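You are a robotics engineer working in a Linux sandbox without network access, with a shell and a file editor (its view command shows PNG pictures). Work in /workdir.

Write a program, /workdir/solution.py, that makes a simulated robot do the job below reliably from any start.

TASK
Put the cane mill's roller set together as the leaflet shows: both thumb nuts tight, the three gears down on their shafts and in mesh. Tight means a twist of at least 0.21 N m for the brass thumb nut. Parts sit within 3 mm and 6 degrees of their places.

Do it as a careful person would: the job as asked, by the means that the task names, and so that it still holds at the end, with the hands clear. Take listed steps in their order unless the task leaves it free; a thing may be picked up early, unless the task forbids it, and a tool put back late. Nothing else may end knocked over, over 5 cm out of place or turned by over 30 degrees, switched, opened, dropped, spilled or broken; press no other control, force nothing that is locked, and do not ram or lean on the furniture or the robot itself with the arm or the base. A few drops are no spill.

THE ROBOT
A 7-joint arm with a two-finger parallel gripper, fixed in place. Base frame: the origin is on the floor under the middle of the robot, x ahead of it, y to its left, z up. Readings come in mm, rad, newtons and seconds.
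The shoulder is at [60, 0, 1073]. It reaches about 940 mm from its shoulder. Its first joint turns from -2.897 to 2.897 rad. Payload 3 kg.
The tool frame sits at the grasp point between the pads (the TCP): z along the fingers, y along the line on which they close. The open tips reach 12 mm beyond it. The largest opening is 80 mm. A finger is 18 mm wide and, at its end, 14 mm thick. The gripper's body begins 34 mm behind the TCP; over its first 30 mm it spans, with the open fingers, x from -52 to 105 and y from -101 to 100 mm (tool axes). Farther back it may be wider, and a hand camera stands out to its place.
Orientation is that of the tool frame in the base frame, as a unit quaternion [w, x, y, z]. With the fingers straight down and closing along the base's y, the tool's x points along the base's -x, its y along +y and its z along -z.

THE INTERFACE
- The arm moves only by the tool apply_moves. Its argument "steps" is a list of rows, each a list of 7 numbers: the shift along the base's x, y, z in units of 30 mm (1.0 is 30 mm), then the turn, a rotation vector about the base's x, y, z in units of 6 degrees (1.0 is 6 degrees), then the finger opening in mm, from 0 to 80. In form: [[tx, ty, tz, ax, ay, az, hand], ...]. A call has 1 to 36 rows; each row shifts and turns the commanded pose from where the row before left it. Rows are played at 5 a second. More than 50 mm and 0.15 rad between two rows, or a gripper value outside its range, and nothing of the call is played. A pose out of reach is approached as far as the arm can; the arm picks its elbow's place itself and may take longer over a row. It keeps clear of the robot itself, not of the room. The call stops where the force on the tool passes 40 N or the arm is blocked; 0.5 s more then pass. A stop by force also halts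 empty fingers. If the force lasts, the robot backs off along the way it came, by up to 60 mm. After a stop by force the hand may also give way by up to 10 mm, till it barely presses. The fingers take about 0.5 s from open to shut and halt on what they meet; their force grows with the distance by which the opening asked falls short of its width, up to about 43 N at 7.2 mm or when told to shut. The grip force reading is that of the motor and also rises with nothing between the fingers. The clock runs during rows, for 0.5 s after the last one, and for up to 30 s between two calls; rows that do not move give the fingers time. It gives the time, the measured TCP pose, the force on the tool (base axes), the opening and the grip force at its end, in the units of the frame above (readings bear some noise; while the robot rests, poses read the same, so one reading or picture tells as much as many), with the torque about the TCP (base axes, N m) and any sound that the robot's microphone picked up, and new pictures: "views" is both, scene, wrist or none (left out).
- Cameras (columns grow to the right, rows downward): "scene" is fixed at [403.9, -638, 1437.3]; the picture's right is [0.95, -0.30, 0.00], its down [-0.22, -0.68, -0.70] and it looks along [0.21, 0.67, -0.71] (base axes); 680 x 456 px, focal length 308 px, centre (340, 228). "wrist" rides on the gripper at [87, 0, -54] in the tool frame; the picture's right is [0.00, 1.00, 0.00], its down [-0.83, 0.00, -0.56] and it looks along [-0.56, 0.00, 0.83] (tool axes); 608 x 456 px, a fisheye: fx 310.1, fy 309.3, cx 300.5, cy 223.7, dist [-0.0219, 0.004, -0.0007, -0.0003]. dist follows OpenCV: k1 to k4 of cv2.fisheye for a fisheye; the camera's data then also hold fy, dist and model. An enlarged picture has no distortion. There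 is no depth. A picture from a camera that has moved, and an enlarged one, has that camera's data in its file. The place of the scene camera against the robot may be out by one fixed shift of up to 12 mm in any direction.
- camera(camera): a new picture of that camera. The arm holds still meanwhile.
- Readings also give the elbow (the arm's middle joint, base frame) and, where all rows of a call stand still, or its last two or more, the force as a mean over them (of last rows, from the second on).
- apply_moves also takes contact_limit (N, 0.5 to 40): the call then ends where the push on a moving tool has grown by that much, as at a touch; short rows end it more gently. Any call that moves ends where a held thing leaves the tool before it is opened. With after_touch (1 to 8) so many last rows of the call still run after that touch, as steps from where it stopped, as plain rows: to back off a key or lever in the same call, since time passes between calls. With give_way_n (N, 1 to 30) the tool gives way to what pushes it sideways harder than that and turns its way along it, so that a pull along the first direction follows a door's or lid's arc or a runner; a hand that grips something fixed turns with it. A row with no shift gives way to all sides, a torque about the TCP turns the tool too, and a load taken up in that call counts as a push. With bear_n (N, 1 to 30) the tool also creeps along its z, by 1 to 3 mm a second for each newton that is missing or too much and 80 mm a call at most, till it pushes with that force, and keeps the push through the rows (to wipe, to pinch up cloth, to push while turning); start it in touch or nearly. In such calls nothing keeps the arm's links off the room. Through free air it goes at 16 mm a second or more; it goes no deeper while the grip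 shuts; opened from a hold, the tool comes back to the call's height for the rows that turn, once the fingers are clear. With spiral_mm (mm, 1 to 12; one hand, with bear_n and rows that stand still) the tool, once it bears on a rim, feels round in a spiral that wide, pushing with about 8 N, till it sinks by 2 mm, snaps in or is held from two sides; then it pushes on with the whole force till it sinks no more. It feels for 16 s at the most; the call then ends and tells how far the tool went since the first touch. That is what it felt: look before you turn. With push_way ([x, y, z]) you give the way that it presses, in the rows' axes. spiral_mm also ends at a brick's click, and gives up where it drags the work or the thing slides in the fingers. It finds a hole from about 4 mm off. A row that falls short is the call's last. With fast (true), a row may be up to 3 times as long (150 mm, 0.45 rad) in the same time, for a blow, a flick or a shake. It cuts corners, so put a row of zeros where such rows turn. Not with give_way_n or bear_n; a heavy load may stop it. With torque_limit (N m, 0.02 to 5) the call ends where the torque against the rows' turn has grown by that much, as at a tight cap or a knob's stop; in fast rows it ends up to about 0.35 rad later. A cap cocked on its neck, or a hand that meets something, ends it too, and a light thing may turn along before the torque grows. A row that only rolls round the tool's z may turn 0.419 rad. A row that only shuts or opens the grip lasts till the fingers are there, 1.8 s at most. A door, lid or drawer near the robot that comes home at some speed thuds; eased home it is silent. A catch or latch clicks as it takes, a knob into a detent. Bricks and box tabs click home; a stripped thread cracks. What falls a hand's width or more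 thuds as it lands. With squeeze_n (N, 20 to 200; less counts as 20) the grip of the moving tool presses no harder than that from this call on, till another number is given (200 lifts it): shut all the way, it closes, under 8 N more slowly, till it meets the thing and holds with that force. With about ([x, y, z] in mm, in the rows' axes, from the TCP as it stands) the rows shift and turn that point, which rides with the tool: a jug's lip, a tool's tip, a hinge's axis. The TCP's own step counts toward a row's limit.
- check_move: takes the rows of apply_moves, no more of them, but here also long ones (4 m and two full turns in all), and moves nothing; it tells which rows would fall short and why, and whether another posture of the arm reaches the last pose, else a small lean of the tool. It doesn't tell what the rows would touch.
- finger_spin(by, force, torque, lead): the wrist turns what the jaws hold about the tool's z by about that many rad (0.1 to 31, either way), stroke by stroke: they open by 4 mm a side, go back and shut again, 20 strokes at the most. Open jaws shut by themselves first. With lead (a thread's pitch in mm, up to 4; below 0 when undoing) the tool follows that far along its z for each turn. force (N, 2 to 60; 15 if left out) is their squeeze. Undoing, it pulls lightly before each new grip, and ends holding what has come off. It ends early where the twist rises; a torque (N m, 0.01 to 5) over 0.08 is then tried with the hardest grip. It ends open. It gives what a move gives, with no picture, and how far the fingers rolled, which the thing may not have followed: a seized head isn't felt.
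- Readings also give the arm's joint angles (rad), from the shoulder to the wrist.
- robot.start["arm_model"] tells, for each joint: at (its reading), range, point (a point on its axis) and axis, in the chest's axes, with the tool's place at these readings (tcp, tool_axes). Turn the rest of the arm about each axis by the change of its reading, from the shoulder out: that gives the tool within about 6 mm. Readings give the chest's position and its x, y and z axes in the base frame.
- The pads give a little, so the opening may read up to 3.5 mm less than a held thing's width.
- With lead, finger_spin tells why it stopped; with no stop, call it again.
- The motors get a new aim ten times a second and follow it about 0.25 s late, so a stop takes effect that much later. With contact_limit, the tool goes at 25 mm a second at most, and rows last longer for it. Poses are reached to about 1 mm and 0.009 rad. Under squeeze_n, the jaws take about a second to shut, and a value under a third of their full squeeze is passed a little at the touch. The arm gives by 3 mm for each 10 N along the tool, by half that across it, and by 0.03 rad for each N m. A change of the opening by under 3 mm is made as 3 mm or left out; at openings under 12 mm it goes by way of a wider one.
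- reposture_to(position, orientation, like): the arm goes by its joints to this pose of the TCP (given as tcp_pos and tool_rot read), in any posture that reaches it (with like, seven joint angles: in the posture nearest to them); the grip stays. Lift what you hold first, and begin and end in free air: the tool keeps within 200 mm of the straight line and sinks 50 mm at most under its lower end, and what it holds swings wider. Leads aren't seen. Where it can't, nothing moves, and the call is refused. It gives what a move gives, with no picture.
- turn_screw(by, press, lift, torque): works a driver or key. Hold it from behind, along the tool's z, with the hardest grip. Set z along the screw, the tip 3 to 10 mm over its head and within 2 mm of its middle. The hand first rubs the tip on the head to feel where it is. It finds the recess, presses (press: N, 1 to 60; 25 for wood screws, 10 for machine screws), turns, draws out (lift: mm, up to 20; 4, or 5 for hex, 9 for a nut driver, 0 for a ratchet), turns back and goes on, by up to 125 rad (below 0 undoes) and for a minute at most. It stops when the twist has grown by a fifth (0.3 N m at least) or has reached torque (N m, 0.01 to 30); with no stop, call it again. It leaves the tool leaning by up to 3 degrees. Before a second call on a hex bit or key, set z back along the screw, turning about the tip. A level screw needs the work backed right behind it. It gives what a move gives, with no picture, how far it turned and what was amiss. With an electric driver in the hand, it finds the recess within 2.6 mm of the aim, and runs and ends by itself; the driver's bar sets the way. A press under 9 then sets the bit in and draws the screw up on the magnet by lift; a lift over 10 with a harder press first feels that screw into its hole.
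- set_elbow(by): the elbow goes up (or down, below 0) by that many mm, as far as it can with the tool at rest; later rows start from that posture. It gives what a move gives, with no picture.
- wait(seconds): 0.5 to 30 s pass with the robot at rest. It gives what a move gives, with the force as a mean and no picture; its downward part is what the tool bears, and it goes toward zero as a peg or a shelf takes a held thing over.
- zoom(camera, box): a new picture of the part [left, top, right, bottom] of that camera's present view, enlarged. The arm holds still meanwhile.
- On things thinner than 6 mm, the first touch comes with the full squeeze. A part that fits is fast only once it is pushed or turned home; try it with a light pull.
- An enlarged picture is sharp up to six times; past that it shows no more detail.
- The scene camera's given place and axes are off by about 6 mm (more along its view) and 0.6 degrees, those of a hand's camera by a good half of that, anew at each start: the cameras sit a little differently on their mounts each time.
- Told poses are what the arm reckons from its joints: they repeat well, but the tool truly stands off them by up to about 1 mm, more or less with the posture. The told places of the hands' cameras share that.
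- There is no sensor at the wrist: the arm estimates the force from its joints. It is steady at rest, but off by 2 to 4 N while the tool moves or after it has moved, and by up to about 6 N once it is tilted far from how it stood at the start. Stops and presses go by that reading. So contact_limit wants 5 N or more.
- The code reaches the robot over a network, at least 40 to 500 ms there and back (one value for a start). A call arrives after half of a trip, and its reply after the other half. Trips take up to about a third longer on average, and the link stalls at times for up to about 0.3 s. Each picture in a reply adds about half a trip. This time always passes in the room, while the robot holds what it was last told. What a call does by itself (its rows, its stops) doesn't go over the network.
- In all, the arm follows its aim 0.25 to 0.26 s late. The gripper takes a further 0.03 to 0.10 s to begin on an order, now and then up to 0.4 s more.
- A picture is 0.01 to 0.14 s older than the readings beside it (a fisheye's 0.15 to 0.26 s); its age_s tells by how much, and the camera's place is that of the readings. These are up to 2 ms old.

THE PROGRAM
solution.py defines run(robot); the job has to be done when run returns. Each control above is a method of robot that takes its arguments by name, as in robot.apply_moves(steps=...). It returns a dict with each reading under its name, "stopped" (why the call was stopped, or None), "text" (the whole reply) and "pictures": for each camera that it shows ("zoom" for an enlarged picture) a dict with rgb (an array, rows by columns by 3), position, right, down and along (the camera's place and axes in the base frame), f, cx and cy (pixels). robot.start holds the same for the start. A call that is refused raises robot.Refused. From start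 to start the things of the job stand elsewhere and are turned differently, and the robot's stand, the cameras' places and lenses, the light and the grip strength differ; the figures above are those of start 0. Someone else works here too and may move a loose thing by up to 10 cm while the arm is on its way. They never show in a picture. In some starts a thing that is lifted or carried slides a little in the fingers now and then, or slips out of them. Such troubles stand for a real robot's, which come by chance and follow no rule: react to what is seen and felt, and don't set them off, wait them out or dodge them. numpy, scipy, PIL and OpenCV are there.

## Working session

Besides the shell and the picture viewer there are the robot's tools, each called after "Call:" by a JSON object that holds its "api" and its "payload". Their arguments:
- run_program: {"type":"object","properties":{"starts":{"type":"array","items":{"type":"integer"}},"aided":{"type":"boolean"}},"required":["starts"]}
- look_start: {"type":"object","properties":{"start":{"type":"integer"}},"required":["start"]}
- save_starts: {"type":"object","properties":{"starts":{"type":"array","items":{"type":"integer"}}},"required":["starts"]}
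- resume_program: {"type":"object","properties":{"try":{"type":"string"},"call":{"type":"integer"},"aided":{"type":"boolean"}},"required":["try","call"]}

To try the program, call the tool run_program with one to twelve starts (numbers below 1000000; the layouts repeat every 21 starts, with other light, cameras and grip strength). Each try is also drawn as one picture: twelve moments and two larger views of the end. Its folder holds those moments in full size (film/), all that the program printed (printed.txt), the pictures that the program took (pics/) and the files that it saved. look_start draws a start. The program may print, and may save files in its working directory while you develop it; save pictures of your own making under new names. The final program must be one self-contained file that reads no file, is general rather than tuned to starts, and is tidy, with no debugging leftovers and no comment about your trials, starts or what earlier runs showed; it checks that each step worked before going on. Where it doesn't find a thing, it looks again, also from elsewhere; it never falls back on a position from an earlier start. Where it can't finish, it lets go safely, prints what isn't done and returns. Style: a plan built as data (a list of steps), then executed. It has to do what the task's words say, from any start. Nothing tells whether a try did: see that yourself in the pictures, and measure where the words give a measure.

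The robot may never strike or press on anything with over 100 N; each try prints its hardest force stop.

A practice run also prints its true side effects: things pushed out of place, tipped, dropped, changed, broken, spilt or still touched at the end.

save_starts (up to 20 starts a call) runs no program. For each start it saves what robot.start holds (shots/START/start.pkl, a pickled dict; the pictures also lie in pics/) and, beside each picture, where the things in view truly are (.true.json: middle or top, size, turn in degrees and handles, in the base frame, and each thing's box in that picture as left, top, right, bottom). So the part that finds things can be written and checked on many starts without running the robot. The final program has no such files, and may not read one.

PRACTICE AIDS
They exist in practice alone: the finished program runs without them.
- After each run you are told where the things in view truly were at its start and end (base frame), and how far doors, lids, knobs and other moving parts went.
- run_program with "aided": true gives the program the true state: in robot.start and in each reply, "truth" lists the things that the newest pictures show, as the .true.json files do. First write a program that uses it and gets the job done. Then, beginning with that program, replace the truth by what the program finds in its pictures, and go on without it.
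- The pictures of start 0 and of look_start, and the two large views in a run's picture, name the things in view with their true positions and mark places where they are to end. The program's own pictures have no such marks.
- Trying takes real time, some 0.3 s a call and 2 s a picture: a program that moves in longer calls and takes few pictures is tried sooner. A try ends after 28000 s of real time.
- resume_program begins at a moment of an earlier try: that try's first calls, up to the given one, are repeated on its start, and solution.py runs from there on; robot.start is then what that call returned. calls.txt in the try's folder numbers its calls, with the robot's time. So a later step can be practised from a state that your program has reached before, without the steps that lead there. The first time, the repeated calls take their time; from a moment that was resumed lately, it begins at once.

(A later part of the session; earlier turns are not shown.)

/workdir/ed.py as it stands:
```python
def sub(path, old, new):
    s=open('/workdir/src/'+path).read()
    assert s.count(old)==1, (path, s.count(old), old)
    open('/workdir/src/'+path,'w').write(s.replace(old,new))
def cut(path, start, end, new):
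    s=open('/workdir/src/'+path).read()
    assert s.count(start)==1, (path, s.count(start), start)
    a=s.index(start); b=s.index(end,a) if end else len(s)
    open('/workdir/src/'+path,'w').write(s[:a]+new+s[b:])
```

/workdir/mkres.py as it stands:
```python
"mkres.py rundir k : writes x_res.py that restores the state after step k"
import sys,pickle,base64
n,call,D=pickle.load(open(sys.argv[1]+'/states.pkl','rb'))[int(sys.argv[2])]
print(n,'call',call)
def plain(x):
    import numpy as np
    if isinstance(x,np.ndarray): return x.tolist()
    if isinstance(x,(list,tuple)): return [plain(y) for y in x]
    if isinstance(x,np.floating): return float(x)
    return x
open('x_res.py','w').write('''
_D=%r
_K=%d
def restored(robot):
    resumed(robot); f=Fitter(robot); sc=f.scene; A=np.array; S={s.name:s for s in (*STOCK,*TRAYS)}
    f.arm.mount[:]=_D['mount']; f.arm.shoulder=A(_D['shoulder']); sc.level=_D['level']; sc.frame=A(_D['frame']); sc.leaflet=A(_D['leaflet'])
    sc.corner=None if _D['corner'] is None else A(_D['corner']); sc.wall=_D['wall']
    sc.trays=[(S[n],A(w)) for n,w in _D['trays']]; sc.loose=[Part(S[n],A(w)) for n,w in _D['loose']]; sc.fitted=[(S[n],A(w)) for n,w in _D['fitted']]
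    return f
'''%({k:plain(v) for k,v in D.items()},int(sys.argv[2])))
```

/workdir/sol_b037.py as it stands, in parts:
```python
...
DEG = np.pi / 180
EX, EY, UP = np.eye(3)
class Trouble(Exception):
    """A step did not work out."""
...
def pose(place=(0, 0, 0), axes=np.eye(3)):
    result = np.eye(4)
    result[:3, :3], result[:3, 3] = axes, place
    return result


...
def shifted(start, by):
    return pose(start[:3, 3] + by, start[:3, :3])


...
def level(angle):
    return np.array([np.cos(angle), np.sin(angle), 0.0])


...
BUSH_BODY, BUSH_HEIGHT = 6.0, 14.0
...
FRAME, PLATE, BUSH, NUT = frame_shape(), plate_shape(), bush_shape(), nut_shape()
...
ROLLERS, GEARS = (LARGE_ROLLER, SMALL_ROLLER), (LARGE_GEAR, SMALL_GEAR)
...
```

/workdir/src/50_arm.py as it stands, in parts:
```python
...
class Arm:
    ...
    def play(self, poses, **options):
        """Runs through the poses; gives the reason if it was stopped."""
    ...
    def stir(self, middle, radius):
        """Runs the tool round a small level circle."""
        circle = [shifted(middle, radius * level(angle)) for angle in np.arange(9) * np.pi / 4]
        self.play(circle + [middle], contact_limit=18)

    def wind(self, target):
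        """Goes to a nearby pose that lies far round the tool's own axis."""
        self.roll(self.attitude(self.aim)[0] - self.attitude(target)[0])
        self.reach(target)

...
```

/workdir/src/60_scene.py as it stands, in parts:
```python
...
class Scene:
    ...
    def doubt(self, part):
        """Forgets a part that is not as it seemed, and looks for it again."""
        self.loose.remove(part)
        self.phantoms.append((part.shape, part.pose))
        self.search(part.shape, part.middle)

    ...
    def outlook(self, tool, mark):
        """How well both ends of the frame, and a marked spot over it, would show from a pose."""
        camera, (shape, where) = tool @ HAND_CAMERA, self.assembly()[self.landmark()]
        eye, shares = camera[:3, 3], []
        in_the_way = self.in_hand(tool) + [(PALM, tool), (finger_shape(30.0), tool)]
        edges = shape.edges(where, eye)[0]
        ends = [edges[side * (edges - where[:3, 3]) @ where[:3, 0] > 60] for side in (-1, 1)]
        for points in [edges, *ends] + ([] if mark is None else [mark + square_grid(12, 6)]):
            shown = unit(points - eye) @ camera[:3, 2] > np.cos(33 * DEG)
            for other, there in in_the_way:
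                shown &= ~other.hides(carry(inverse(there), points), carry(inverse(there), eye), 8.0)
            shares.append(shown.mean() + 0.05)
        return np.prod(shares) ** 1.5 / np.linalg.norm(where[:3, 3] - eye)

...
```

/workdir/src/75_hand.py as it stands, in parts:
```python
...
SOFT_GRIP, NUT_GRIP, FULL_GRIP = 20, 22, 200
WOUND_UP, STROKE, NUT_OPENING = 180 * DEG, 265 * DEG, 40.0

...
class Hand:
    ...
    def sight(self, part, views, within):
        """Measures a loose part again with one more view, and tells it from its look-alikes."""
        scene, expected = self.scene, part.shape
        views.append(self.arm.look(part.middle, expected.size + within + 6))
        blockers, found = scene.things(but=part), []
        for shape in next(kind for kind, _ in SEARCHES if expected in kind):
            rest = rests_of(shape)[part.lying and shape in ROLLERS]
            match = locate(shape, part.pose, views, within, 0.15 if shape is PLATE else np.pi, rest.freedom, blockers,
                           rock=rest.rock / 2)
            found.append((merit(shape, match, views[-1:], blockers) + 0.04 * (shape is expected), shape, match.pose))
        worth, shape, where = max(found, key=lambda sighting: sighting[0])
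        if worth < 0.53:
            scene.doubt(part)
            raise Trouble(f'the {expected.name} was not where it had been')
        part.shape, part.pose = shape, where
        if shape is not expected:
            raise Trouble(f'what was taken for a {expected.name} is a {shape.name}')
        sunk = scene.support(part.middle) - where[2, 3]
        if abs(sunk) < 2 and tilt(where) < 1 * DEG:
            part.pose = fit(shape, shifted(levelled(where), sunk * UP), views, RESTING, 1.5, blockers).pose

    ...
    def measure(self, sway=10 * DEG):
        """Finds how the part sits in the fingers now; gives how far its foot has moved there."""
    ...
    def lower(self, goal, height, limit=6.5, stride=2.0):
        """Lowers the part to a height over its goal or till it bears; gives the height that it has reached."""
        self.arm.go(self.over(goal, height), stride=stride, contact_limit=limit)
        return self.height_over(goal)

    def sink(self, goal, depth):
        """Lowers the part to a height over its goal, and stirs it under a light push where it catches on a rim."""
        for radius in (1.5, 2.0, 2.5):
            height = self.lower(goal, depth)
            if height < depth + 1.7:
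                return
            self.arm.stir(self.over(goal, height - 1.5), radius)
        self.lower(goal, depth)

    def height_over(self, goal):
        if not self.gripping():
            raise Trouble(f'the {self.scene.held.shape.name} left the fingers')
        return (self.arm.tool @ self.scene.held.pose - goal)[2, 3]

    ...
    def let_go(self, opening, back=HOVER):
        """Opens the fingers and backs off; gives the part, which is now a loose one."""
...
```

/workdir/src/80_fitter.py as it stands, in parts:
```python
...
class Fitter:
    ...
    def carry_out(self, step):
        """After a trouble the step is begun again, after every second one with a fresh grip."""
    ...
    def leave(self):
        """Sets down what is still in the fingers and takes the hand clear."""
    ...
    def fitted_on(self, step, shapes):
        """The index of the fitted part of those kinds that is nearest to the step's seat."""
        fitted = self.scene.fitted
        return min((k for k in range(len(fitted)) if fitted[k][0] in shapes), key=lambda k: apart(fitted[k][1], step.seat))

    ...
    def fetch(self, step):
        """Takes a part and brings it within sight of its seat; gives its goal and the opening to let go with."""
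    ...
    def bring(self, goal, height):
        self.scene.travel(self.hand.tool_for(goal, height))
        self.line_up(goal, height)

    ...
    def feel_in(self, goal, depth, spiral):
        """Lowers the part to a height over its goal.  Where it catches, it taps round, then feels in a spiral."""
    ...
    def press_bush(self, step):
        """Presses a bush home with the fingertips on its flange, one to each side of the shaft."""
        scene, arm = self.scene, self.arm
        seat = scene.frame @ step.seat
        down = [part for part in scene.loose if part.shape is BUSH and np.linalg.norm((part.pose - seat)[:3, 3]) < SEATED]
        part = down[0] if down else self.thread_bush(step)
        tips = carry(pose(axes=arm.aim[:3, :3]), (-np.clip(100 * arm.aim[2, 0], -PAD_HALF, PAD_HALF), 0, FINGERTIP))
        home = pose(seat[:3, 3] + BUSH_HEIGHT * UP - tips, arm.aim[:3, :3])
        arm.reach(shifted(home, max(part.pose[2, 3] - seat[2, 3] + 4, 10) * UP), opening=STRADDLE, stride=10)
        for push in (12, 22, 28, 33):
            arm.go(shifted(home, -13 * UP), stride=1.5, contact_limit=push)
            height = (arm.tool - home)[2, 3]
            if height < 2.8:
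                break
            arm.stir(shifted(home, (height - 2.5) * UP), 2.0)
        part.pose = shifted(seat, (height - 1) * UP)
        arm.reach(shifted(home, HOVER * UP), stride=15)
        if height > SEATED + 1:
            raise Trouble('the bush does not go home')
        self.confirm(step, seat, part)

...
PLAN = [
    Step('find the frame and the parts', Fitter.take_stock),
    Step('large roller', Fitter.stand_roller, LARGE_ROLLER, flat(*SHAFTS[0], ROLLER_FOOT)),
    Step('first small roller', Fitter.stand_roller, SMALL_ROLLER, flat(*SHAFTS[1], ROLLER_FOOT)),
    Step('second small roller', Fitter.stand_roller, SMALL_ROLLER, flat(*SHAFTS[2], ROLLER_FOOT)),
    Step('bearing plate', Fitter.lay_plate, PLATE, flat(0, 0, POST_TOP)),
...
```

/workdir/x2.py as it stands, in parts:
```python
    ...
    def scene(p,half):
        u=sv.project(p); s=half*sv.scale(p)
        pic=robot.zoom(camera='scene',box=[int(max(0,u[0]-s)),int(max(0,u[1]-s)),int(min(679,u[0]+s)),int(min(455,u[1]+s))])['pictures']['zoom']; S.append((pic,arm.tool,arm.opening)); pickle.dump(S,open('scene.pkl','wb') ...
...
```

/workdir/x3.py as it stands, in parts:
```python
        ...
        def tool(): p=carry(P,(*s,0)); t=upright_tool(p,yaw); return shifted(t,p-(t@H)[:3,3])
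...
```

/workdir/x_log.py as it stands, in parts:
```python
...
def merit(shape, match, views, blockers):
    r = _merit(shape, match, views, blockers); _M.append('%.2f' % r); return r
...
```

View /workdir/v/m.png

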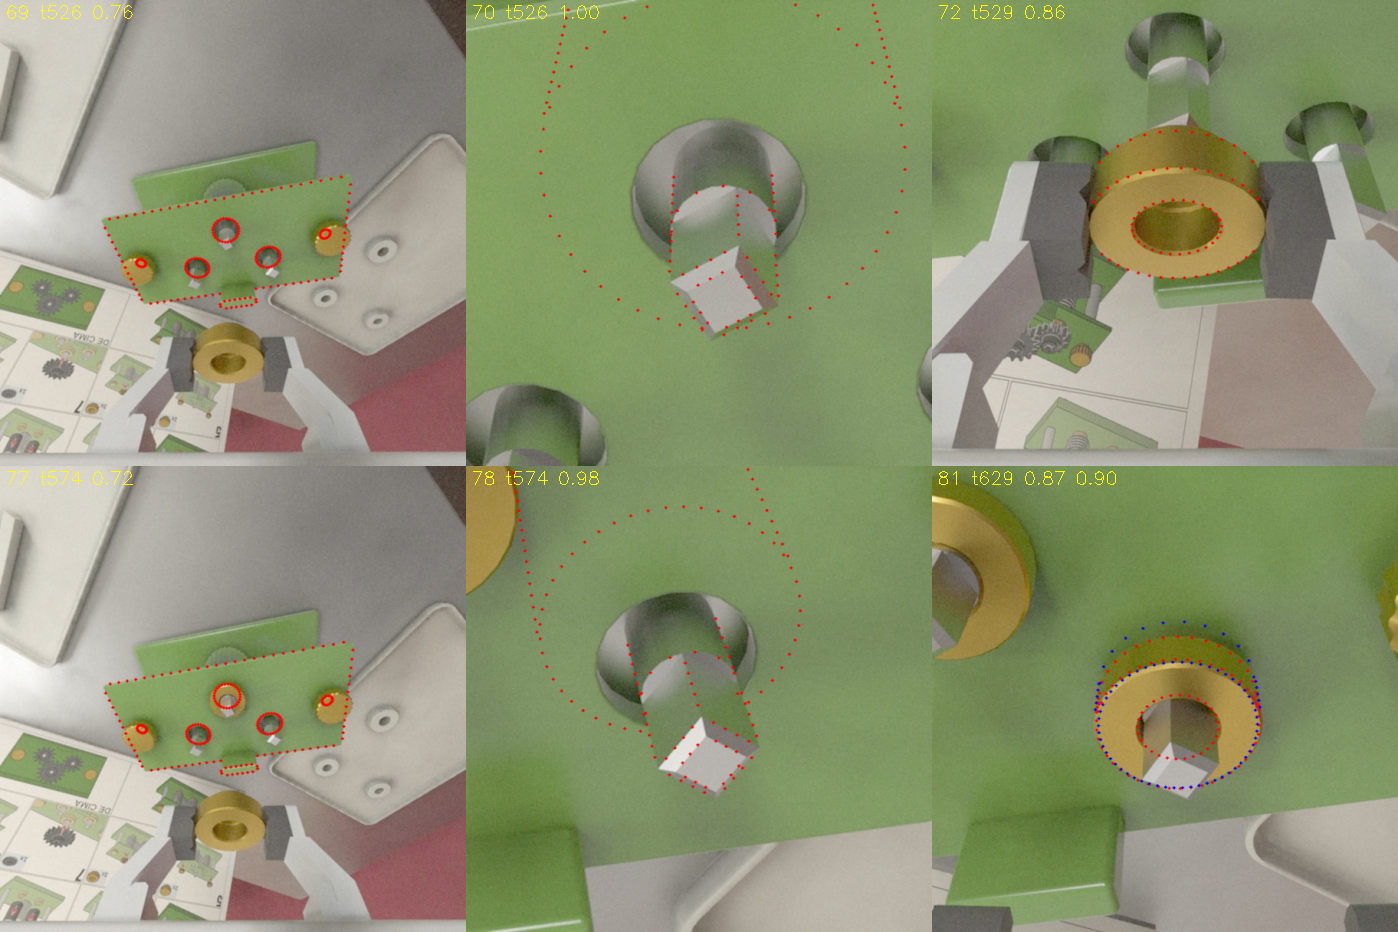

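```bash
cd /workdir && python3 - <<'E'
from ed import *
cut('75_hand.py','    def sink(self','    def height_over','''    def sink(self, goal, depth):
        """Lowers the part to a height over its goal, and stirs it under a light push where it catches on a rim."""
        height = self.lower(goal, depth)
        for radius in STIRS:
            if height < depth + 2:
                return
            self.arm.stir(self.over(goal, height - 2.5), radius)
            height = self.lower(goal, depth)
        if height > depth + 2:
            raise Trouble(f'the {self.scene.held.shape.name} caught on a rim')

''')
sub('75_hand.py',"WOUND_UP, STROKE,","STIRS = (2.2, 3.0, 3.8, 3.0, 4.5)\nWOUND_UP, STROKE,")
cut('50_arm.py','        circle = [','    def wind','''        circle = [shifted(middle, radius * level(angle)) for angle in np.arange(14) * np.pi / 6]
        self.play([middle, *circle, middle], contact_limit=13)

''')
cut('75_hand.py','            found.append((merit(shape','        part.shape, part.pose = shape, where','''            found.append((merit(shape, match, views[-1:], blockers), shape, match.pose))
        # A bush has all the outline of a nut, and a bore besides.
        worth, shape, where = max(found, key=lambda seen: seen[0] + 0.04 * (seen[1] is expected) + 0.08 * (seen[1] is BUSH))
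        if worth < 0.49:
            scene.doubt(part)
            raise Trouble(f'the {expected.name} was not where it had been')
''')
sub('60_scene.py',"shares.append(shown.mean() + 0.05)","shares.append(shown.sum() / max(len(shown), 1) + 0.05)")
cut('80_fitter.py','        for push in (12, 22','        part.pose = shifted(seat','''        for push in (10, 20, 28):
            arm.go(shifted(home, -12 * UP), stride=1.5, contact_limit=push)
            height = (arm.tool - home)[2, 3]
            if height < 2.8:
                break
''')
E
python3 mkres.py runs/037_start94 7
cat > x10.py <<'E'
def go(robot):
    f=restored(robot); sc,arm,hand=f.scene,f.arm,f.hand; step=PLAN[_K+1]
    out=open('trace.txt','w')
    def tell(*a): print(*a,file=out,flush=True)
    goal,opening=f.fetch(step)
    shaft = sc.frame @ sc.fitted[f.fitted_on(step, ROLLERS)][1]
    over = pose((*shaft[:2, 3], goal[2, 3]), goal[:3, :3])
    f.bring(over,33); f.feel_in(over,16,spiral=6); hand.sink(over,4)
    def xyz(): return (arm.tool@sc.held.pose-goal)[:3,3]
    S=[]; st=arm.stir
    def stir(m,r):
        st(m,r); S.append('%.1f%s%.1f'%(r,'!' if arm.reply['stopped'] else ':',xyz()[2]))
    arm.stir=stir
    for r,a in [(0,0)]+list(itertools.product((1.0,1.8),range(0,360,45))):
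        g=shifted(goal,r*level(a*DEG)); del S[:]
        hand.lower(g,3)
        try: hand.sink(g,-4.5); ok='ok'
        except Trouble: ok='FAIL'
        msg='r%.1f a%d %s %s %s F%s'%(r,a,ok,S,xyz(),arm.force)
        hand.lower(goal,4,limit=15); tell(msg,'up %.1f'%xyz()[2])
    hand.measure(); tell('held',sc.held.pose[:3,3])
    for r,a in itertools.product((1.3,2),range(0,360,90)):
        g=shifted(goal,r*level(a*DEG)); hand.lower(g,3); h=hand.lower(g,-4.5)
        if h>-0.8: break
        hand.lower(goal,4,limit=15)
    tell('left at',xyz())
    part=hand.let_go(opening,BUSH_HEIGHT+4); arm.stir=st
    tb=f.thread_bush
    def once(s): f.thread_bush=tb; return part
    f.thread_bush=once
    for s in PLAN[_K+1:]: f.carry_out(s)
    f.leave()
E
./build.sh x_dev.py x_log.py x_res.py x10.py
```

```text
bush of the large roller call 370
2104 solution.py
```

Call:
{"api": "resume_program", "payload": {"try": "037_start94", "call": 370}}

```text
start 94: the program ran to its end; ended at 1020 s after 330 calls; force stops 2, the hardest at 40 N; side effects: none; picture: runs/038_start94/film.png
truly, at the start (base frame, mm): cane mill frame middle [355.0, 522.0, 800.0], turned 180.0 degrees; large mill roller middle [114.0, 535.0, 803.0], turned 43.0 degrees; brass bush middle [478.0, 310.0, 751.0], turned 40.0 degrees; large gear middle [478.0, 198.0, 755.0], turned -50.0 degrees; small mill roller middle [155.0, 729.0, 803.0], turned -122.0 degrees; brass bush middle [533.0, 245.0, 751.0], turned 40.0 degrees; small gear middle [421.0, 265.0, 755.0], turned -33.0 degrees; small mill roller middle [86.0, 792.0, 803.0], turned 85.0 degrees; brass bush middle [602.0, 155.0, 751.0], turned 53.0 degrees; small gear middle [536.0, 131.0, 755.0], turned -16.0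 degrees; bearing plate middle [670.0, 222.0, 770.0], turned 94.0 degrees; brass thumb nut middle [-72.0, 725.0, 749.0], turned 161.0 degrees; brass thumb nut middle [193.0, 623.0, 753.0], turned 156.0 degrees; gear tray middle [556.0, 265.0, 748.0], turned -50.0 degrees; roller tray middle [117.0, 682.0, 748.0], turned -45.0 degrees; leaflet middle [594.0, 712.0, 873.0], turned -34.0 degrees
truly, at the end (base frame, mm): cane mill frame middle [355.0, 522.0, 800.0], turned 180.0 degrees; large mill roller middle [355.0, 503.0, 822.0], turned 20.0 degrees; large gear middle [355.0, 502.0, 875.0], turned 20.0 degrees; small mill roller middle [320.0, 538.0, 822.0], turned -124.0 degrees; brass bush middle [320.0, 539.0, 856.0], turned 66.0 degrees; small gear middle [391.0, 538.0, 875.0], turned 62.0 degrees; small mill roller middle [392.0, 538.0, 822.0], turned 56.0 degrees; brass bush middle [392.0, 538.0, 856.0], turned 180.0 degrees; small gear middle [320.0, 538.0, 875.0], turned 62.0 degrees; bearing plate middle [356.0, 525.0, 863.0], turned 179.0 degrees; brass thumb nut middle [265.0, 523.0, 863.0], turned -117.0 degrees; brass thumb nut middle [445.0, 522.0, 863.0], turned -176.0 degrees; gear tray middle [556.0, 265.0, 748.0], turned -50.0 degrees
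bush of the first small roller: the bush does not go home
bush of the first small roller: the bush caught on a rim
```

```bash
cd /workdir && cat runs/038_start94/trace.txt | head -80 && tail -60 runs/038_start94/log.txt
```

```text
r0.0 a0 ok ['2.2:-0.8', '3.0:-1.0', '3.8!-2.8'] [-0.37  0.77 -3.75] F[-1.5  1.4  1.1] up 4.0
r1.0 a0 ok ['2.2:-0.3', '3.0:-2.5'] [ 0.01  0.59 -3.15] F[-5.6  0.9  1.2] up 3.4
r1.0 a45 ok ['2.2:-3.3'] [ 0.23  0.67 -3.95] F[-2.4 -0.6  2. ] up 3.8
r1.0 a90 ok ['2.2:-3.2'] [-0.19  1.35 -3.85] F[-1.5  0.9  2.4] up 3.6
r1.0 a135 ok [] [-0.75  1.04 -3.75] F[-0.1 -2.5  2.1] up 3.7
r1.0 a180 ok ['2.2:-2.3'] [-0.54  0.69 -3.75] F[-1.6  1.8  1.3] up 3.6
r1.0 a225 ok ['2.2:-0.5', '3.0!-2.9'] [-1.25  0.79 -3.15] F[-0.2  1.7  1.7] up 4.0
r1.0 a270 ok ['2.2:-2.8'] [-0.4   0.39 -3.65] F[-2.1  1.7  1.5] up 3.5
r1.0 a315 ok ['2.2:-2.1'] [ 0.02  0.22 -3.55] F[-3.4  2.4  3.1] up 3.7
r1.8 a0 ok ['2.2:-0.5', '3.0:-2.5'] [-0.1   0.45 -3.85] F[-3.4  2.5  2.2] up 3.6
r1.8 a45 ok ['2.2:-0.4', '3.0:-3.4'] [-0.05  1.31 -3.75] F[-6.1 -2.5  4.5] up 3.7
r1.8 a90 ok ['2.2:-3.8'] [-0.03  1.43 -3.85] F[-2.6 -3.   4.6] up 3.9
r1.8 a135 ok [] [-1.03  1.13 -3.75] F[-1.7 -1.9  4.1] up 3.6
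r1.8 a180 ok ['2.2:-3.1'] [-1.16  0.54 -3.55] F[1.4 1.8 1.3] up 3.5
r1.8 a225 ok ['2.2:-2.5'] [-1.35  0.39 -2.95] F[1.  5.3 1.9] up 4.0
r1.8 a270 ok ['2.2:-0.3', '3.0!-3.3'] [-1.32  0.65 -3.24] F[-1.3  4.9  0. ] up 4.9
r1.8 a315 ok ['2.2:-2.7'] [ 0.08  0.25 -3.64] F[-2.9  5.   3.1] up 3.6
held [ 0.11 -0.21 15.26]
left at [0.42 0.07 0.95]
t918 v31 confirm [-0.25  0.06 -0.89] tilt 0.0 m0.80
t918 v31 carry_out ===== bush of the second small roller done; call 0 cpu 10 rss 212 dq -24
t924 v32 sight large gear [479.66 198.51 744.28] yaw 40.5 tilt 0.0 m0.80,0.43
t926 v33 sight large gear [479.54 198.56 744.25] yaw 40.5 tilt 0.0 m0.79,0.42
t926 v33 approach lean0 tw15 d388 lasting True op38
t928 v33 play {'contact_limit': 10} [479.9 198.6 770.1] F[-2.  -1.8  0.7] op37.7 g0  
t929 v33 play {'squeeze_n': 200} [479.6 198.7 770. ] F[-1.6 -1.9  0.6] op24.4 g43  
t931 v34 measure [ 0.18 -0.03 25.85] slant 0.1 moved 0.11 m0.71,0.71
t936 v35 follow_frame [356.38 521.59 740.30] yaw 179.4 tilt 0.0 sh0.80
t936 v36 remeasure [0.01 18.03 22.09] yaw 110.6 tilt 0.0 sh0.92
t936 v37 measure [ 0.18 -0.03 25.81] slant 0.1 moved 0.04 m0.70,0.69
t938 v38 measure [ 0.18 -0.01 25.82] slant 0.1 moved 0.02 m0.72,0.71
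t942 v38 play {'contact_limit': 6.5} [356.1 504.1 890. ] F[-1.1 -3.1 -3.5] op24.4 g43  TOUCH
t942 v38 lower to -3.5: [-0.09  0.5   0.58]
t943 v38 play {'contact_limit': 8} [356.1 504.2 890. ] F[-1.6 -2.5 -3.4] op24.4 g43  TOUCH
t943 v38 lower to -9.0: [-0.09  0.6   0.58]
t947 v39 confirm [0.25 0.19 0.35] tilt 0.0 m0.82
t947 v39 carry_out ===== large gear done; call 0 cpu 13 rss 213 dq -33
t955 v40 sight small gear [536.53 131.35 744.28] yaw -15.5 tilt 0.0 m0.33,0.78
t957 v41 sight small gear [536.56 131.36 744.26] yaw -15.5 tilt 0.0 m0.37,0.78
t957 v41 approach lean0 tw19 d418 lasting True op38
t959 v41 play {'contact_limit': 10} [536.4 131.2 769.4] F[ 1.  -2.   1.8] op38.4 g0  
t960 v41 play {'squeeze_n': 200} [536.4 131.2 769.6] F[ 1.3 -1.6  1.6] op24.4 g43  
t962 v42 measure [-0.45  0.03 25.16] slant -0.5 moved 0.17 m0.79,0.80
t968 v43 follow_frame [356.32 521.63 740.30] yaw 179.4 tilt 0.0 sh0.79
t968 v44 remeasure [35.96 -17.34 21.74] yaw 138.7 tilt 0.0 sh0.95
t968 v45 remeasure [-0.67 17.56 122.81] yaw -69.4 tilt 0.0 sh0.97
t968 v46 measure [-0.45  0.02 25.13] slant -0.5 moved 0.04 m0.78,0.79
t971 v47 measure [-0.45  0.01 25.13] slant -0.5 moved 0.01 m0.73,0.74
t972 v47 play {'contact_limit': 6.5} [320.6 539.3 908.9] F[-1.3 -1.1  0.9] op24.4 g43  
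t972 v47 lower to 20.0: [ 0.07  0.11 20.17]
t974 v47 play {'contact_limit': 6.5} [320.7 539.5 900.3] F[-2.5 -1.5  4. ] op24.4 g43  
t974 v47 lower to 9.5: [ 0.2   0.28 11.57]
t977 v47 play {'contact_limit': 6.5} [320.4 539.1 889.8] F[-2.6 -2.9  0.4] op24.4 g43  TOUCH
t977 v47 lower to -3.5: [-0.16 -0.14  1.07]
t979 v47 play {'contact_limit': 8} [320.7 539.4 889.8] F[-2.3 -1.4  0.2] op24.4 g43  TOUCH
t979 v47 lower to -9.0: [0.09 0.19 1.07]
t984 v48 confirm [-0.19 -0.08 -0.25] tilt 0.0 m0.80
t984 v48 carry_out ===== first small gear done; call 0 cpu 19 rss 213 dq -35
t990 v49 sight small gear [422.31 265.63 744.28] yaw 57.5 tilt 0.0 m0.35,0.76
t992 v50 sight small gear [422.27 265.63 744.26] yaw 57.5 tilt 0.0 m0.37,0.75
t992 v50 approach lean0 tw21 d374 lasting True op38
t994 v50 play {'contact_limit': 10} [422.3 265.4 769.8] F[-0.2 -2.1  0.9] op38.4 g0  
t995 v50 play {'squeeze_n': 200} [422.2 265.5 770. ] F[-0.8 -1.1  1.3] op24.2 g43  
t997 v51 measure [-0.17 -0.03 25.54] slant -0.0 moved 0.21 m0.77,0.79
t1002 v52 follow_frame [356.82 523.35 740.30] yaw 179.3 tilt 0.0 sh0.64
t1002 v53 remeasure [-35.39 -16.33 22.08] yaw 140.0 tilt 0.0 sh0.98
t1002 v54 remeasure [-0.06 19.75 122.59] yaw -69.7 tilt 0.0 sh0.92
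t1002 v55 measure [-0.17 -0.02 25.55] slant -0.0 moved 0.01 m0.76,0.78
t1005 v56 measure [-0.17 -0.01 25.56] slant -0.0 moved 0.02 m0.75,0.76
t1006 v56 play {'contact_limit': 6.5} [392.7 538.9 908.9] F[-0.5 -2.1 -2. ] op24.2 g43  
t1006 v56 lower to 20.0: [ 0.19 -0.16 19.74]
t1009 v56 play {'contact_limit': 6.5} [391.8 539.7 900.1] F[-0.8 -3.   1.7] op24.2 g43  TOUCH
t1009 v56 lower to 9.5: [-0.78  0.61 10.94]
t1012 v56 play {'contact_limit': 6.5} [393.  538.7 889.9] F[-2.1  0.   1.9] op24.2 g43  TOUCH
t1012 v56 lower to -3.5: [ 0.43 -0.49  0.74]
t1013 v56 play {'contact_limit': 8} [393.  538.8 889.9] F[-1.8  0.5  3.2] op24.2 g44  TOUCH
t1013 v56 lower to -9.0: [ 0.43 -0.39  0.74]
t1017 v57 confirm [-0.31 -0.59  0.01] tilt 0.0 m0.76
t1017 v57 carry_out ===== second small gear done; call 0 cpu 23 rss 213 dq -38
```

```bash
cd /workdir && wc -l src/*.py && cat src/75_hand.py
```

```text
  100 src/10_head.py
  269 src/20_shapes.py
  271 src/30_vision.py
  129 src/40_find.py
  173 src/50_arm.py
  302 src/60_scene.py
  127 src/70_grips.py
  265 src/75_hand.py
  327 src/80_fitter.py
 1963 total


# ---------------------------------------------------------------- taking, holding and letting go

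SLID, SWUNG = (0.04, 0.3, 2, 0.004, 0.001, 0.03), (3, 0.3, 2, 0.01, 0.1, 0.05)
HOVER, CLOSE_UP = 55.0, 24.0
SOFT_GRIP, NUT_GRIP, FULL_GRIP = 20, 22, 200
STIRS = (2.2, 3.0, 3.8, 3.0, 4.5)
WOUND_UP, STROKE, NUT_OPENING = 180 * DEG, 265 * DEG, 40.0


def backed(tool, by):
    return tool @ pose((0, 0, -by))


def followed(tool, shape, before, after):
    """The tool's pose moved along with a part; the turn of a round part about its own axis is left out."""
    if shape is not PLATE:
        after = pose(after[:3, 3], swing(before[:3, 2], after[:3, 2]) @ before[:3, :3])
    return after @ inverse(before) @ tool


def centred(shape, hold):
    """A part's pose in the tool's axes once the pads have squared it up between them."""
    line = hold @ pose((0, TAB_Y, 0)) if shape is PLATE else hold
    point = line[:3, 3] + line[:3, 2] * ((PAD_MIDDLE * UP - line[:3, 3]) @ line[:3, 2])
    if shape is PLATE:
        squared = swing(hold[:3, 1], EY * np.sign(hold[1, 1]))
    else:
        squared = swing(hold[:3, 2], unit(hold[:3, 2] * (1, 0, 1)))
    return pose(point * (1, 0, 1), squared) @ pose(-point) @ hold


class Hand:
    """Takes parts, keeps track of how they sit in the fingers, and lets them go."""

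    def __init__(self, scene):
        self.scene, self.arm = scene, scene.arm
        self.grip, self.shunned = None, []

    def sight(self, part, views, within):
        """Measures a loose part again with one more view, and tells it from its look-alikes."""
        scene, expected = self.scene, part.shape
        views.append(self.arm.look(part.middle, expected.size + within + 6))
        blockers, found = scene.things(but=part), []
        for shape in next(kind for kind, _ in SEARCHES if expected in kind):
            rest = rests_of(shape)[part.lying and shape in ROLLERS]
            match = locate(shape, part.pose, views, within, 0.15 if shape is PLATE else np.pi, rest.freedom, blockers,
                           rock=rest.rock / 2)
            found.append((merit(shape, match, views[-1:], blockers), shape, match.pose))
        # A bush has all the outline of a nut, and a bore besides.
        worth, shape, where = max(found, key=lambda seen: seen[0] + 0.04 * (seen[1] is expected) + 0.08 * (seen[1] is BUSH))
        if worth < 0.49:
            scene.doubt(part)
            raise Trouble(f'the {expected.name} was not where it had been')
        part.shape, part.pose = shape, where
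        if shape is not expected:
            raise Trouble(f'what was taken for a {expected.name} is a {shape.name}')
        sunk = scene.support(part.middle) - where[2, 3]
        if abs(sunk) < 2 and tilt(where) < 1 * DEG:
            part.pose = fit(shape, shifted(levelled(where), sunk * UP), views, RESTING, 1.5, blockers).pose

    def approach(self, shape, seat):
        """Brings the open fingers just short of a part of that kind; gives the part and the pose to take it in."""
        scene, arm = self.scene, self.arm
        if not any(part.shape is shape for part in scene.loose):
            scene.search(shape)
        parts = [part for part in scene.loose if part.shape is shape]
        if not parts:
            raise Trouble(f'no {shape.name} was found')
        parts = [part for part in parts if scene.on_frame(part)] or parts
        for _ in range(3):
            part, grip, opening = choose_grip(scene, parts, seat, self.shunned)
            if grip is None:
                scene.doubt(part)
                raise Trouble(f'there is no way to take the {shape.name}')
            self.grip, parts, planned, views = grip, [part], part.pose, []
            scene.travel(backed(planned @ self.grip.tool, HOVER), opening)
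            self.sight(part, views, 14)
            tool = followed(planned @ self.grip.tool, shape, planned, part.pose)
            if awkwardness(arm, tool) + crowding(scene, tool, self.grip.girth, opening, part) < np.inf:
                break
        arm.reach(backed(tool, CLOSE_UP))
        self.sight(part, views, 4)
        return part, followed(planned @ self.grip.tool, shape, planned, part.pose)

    def take(self, shape, seat):
        scene, arm = self.scene, self.arm
        part, tool = self.approach(shape, seat)
        opening = arm.hand
        arm.go(tool, stride=8, contact_limit=10)
        if arm.miss(tool)[0] < 3.5:
            arm.set_opening(0, squeeze_n=FULL_GRIP)
        if not self.gripping():
            self.shunned.append(tool)
            arm.set_opening(opening)
            arm.reach(backed(tool, HOVER))
            raise Trouble(f'the fingers did not get round the {shape.name}')
        scene.loose.remove(part)
        scene.held = Part(shape, centred(shape, inverse(arm.tool) @ part.pose))
        if part.lying and self.grip.lasting:
            return self.raise_roller()
        purchase = self.purchase()
        arm.reach(shifted(arm.aim, 30 * UP), stride=10)
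        self.measure()
        if self.purchase() < 0.5 * purchase:
            self.lower(part.pose, -3)
            self.let_go(opening)
            raise Trouble(f'the {shape.name} nearly slid out of the fingers')

    def purchase(self):
        """How far the part reaches in between the fingers."""
        held = self.scene.held
        return FINGERTIP - carry(held.pose, held.shape.cloud)[:, 2].min()

    def gripping(self):
        return self.arm.hand == 0 and -5.2 < self.arm.opening - self.grip.width < 1.6

    def measure(self, sway=10 * DEG):
        """Finds how the part sits in the fingers now; gives how far its foot has moved there."""
        arm, held = self.arm, self.scene.held
        view = arm.look(carry(arm.tool, held.middle if sway < 1 else (0, 0, 30)), held.shape.size + 10 + 20 * sway)
        if not self.gripping():
            raise Trouble(f'the {held.shape.name} left the fingers')
        start, pads, closing = view.tool @ held.pose, view.tool @ pose(PAD_MIDDLE * UP), view.tool[:3, 1]
        across = unit(np.cross(closing, UP))
        axes = np.array([across, closing, np.cross(across, closing)]).T
        slid, _ = best_of(held.shape, [view], [start], np.outer(np.arange(-32, 15), axes[:, 2]), 1.5)
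        swings = [pads @ spun(angle, EY) @ inverse(pads) @ start for angle in span(sway, 2.5 * DEG)]
        swung, _ = best_of(held.shape, [view], swings, square_grid(9, 1.5) @ axes[:, [0, 2, 1]].T, 1.5)
        matches = [fit(held.shape, guess, [view], freedom, 2, axes=axes) for guess, freedom in ((slid, SLID), (swung, SWUNG))]
        worths = [merit(held.shape, match, [view], ()) for match in matches]
        if max(worths) < 0.5 and sway < 1:
            return self.measure(100 * DEG)
        if max(worths) < 0.38:
            raise Trouble(f'the {held.shape.name} could not be made out in the fingers')
        has_swung = np.linalg.norm(matches[1].pose[:3, 2] - start[:3, 2]) > 2.5 * DEG
        best = matches[int(worths[1] > worths[0] + (0.07 if has_swung else 0.15))]
        before, held.pose = held.pose, inverse(view.tool) @ best.pose
        return float(np.linalg.norm((held.pose - before)[:3, 3]))

    def raise_roller(self):
        """Lets a roller that was lying swing down in a soft grip till it hangs in line with the fingers."""
        scene, arm = self.scene, self.arm
        arm.set_opening(0, squeeze_n=SOFT_GRIP)
        arm.reach(arm.drawn_in(shifted(arm.aim, 120 * UP)), stride=8)
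        self.measure(100 * DEG)
        yaw = arm.bearing(arm.aim[:3, 3]) + np.clip(arm.attitude(arm.aim)[2], -70 * DEG, 110 * DEG)
        for height in (150, 180, 210, 240, 270):
            start, pitch = arm.drawn_in(upright_tool((*arm.aim[:2, 3], scene.level + height), yaw), 620), 0.0
            if all(scene.room(start @ spun(angle, EY), 20) > CLEARANCE for angle in span(MOST_LEAN, MOST_LEAN / 3)):
                break
        scene.travel(start)
        for _ in range(5):
            arm.wait(1.0)
            self.measure(40 * DEG)
            foot = -scene.held.pose[:3, 2]
            slant = np.arctan2(foot[0], foot[2])
            if abs(slant) < 7 * DEG or abs(pitch) == MOST_LEAN:
                break
            pitch = np.clip(pitch + slant, -MOST_LEAN, MOST_LEAN)
            arm.reach(start @ spun(pitch, EY))
        arm.set_opening(0, squeeze_n=FULL_GRIP)
        arm.reach(start)
        self.measure()

    def tool_for(self, goal, height=0.0):
        return shifted(goal @ inverse(self.scene.held.pose), height * UP)

    def over(self, goal, height):
        """The pose that has the part's foot at a height over its goal, with the tool turned as it is."""
        arm = self.arm
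        return pose(goal[:3, 3] + height * UP - arm.tool[:3, :3] @ self.scene.held.pose[:3, 3], arm.aim[:3, :3])

    def lower(self, goal, height, limit=6.5, stride=2.0):
        """Lowers the part to a height over its goal or till it bears; gives the height that it has reached."""
        self.arm.go(self.over(goal, height), stride=stride, contact_limit=limit)
        return self.height_over(goal)

    def sink(self, goal, depth):
        """Lowers the part to a height over its goal, and stirs it under a light push where it catches on a rim."""
        height = self.lower(goal, depth)
        for radius in STIRS:
            if height < depth + 2:
                return
            self.arm.stir(self.over(goal, height - 2.5), radius)
            height = self.lower(goal, depth)
        if height > depth + 2:
            raise Trouble(f'the {self.scene.held.shape.name} caught on a rim')

    def height_over(self, goal):
        if not self.gripping():
            raise Trouble(f'the {self.scene.held.shape.name} left the fingers')
        return (self.arm.tool @ self.scene.held.pose - goal)[2, 3]

    def wound(self, foot, twist):
        """The pose for gripping a nut with its foot at that place, with the wrist wound up so far."""
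        return upright_tool(foot + (HANDLES[NUT][1] + FINGERTIP) * UP, self.arm.bearing(foot) + twist)

    def held_fast(self):
        """Whether the part in the fingers withstands a light pull."""
        arm = self.arm
        start, end = arm.tool, shifted(arm.aim, 8 * UP)
        for _ in range(2):
            arm.go(end, stride=1.5, contact_limit=6.5)
        return (arm.tool - start)[2, 3] < 3.5

    def pinch_nut(self, squeeze):
        self.arm.set_opening(0, squeeze_n=squeeze)
        if not self.gripping():
            raise Trouble('the nut is not between the fingers')

    def stroke(self, drop):
        """Turns the nut through the wrist's range and opens.  The soft grip slips on it once it is well tight."""
        self.pinch_nut(NUT_GRIP)
        stopped = self.arm.roll(STROKE, drop)
        self.arm.set_opening(NUT_OPENING)
        if stopped:
            raise Trouble(f'the wrist was stopped: {stopped}')

    def resists(self, twist):
        """Whether the nut bears that twist.  The wrist first takes up its own slack."""
        arm = self.arm
        arm.roll(5 * DEG)
        self.pinch_nut(FULL_GRIP)
        stopped = arm.play([arm.aim @ spun(k * 3 * DEG) for k in range(1, 6)], torque_limit=twist)
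        return 'torque' in (stopped or '')

    def let_go(self, opening, back=HOVER):
        """Opens the fingers and backs off; gives the part, which is now a loose one."""
        scene, arm = self.scene, self.arm
        part = Part(scene.held.shape, arm.tool @ scene.held.pose)
        arm.set_opening(opening)
        scene.held = None
        scene.loose.append(part)
        arm.reach(backed(arm.aim, back), stride=15)
        return part

    def set_down(self):
        """Puts the part on a clear spot, where it can be taken in a better grip."""
        scene, shape = self.scene, self.scene.held.shape
        choice = choose_goal(scene, bench_goals(scene, not self.grip.lasting), self.grip.width)
        if choice is None:
            raise Trouble(f'there is no place to set the {shape.name} down')
        goal, opening = choice
        scene.travel(self.tool_for(goal, 30))
        self.measure()
        self.arm.reach(self.tool_for(goal, 10))
        self.lower(goal, -9)
        self.let_go(opening)

    def recover(self):
        """After any trouble: gets clear of the work, and looks for a part that has left the fingers."""
        scene, arm = self.scene, self.arm
        arm.wait(1.0)
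        arm.aim, place = arm.tool, arm.tool[:3, 3]
        lost = scene.held if not self.gripping() else None
        if lost:
            scene.held = None
        if arm.hand == 0 and not scene.held:
            arm.set_opening(self.grip.width + 8)
        arm.go(arm.drawn_in(shifted(arm.aim, 45 * UP)), stride=10, contact_limit=20)
        scene.unwind()
        if lost:
            scene.search(lost.shape, place)
```

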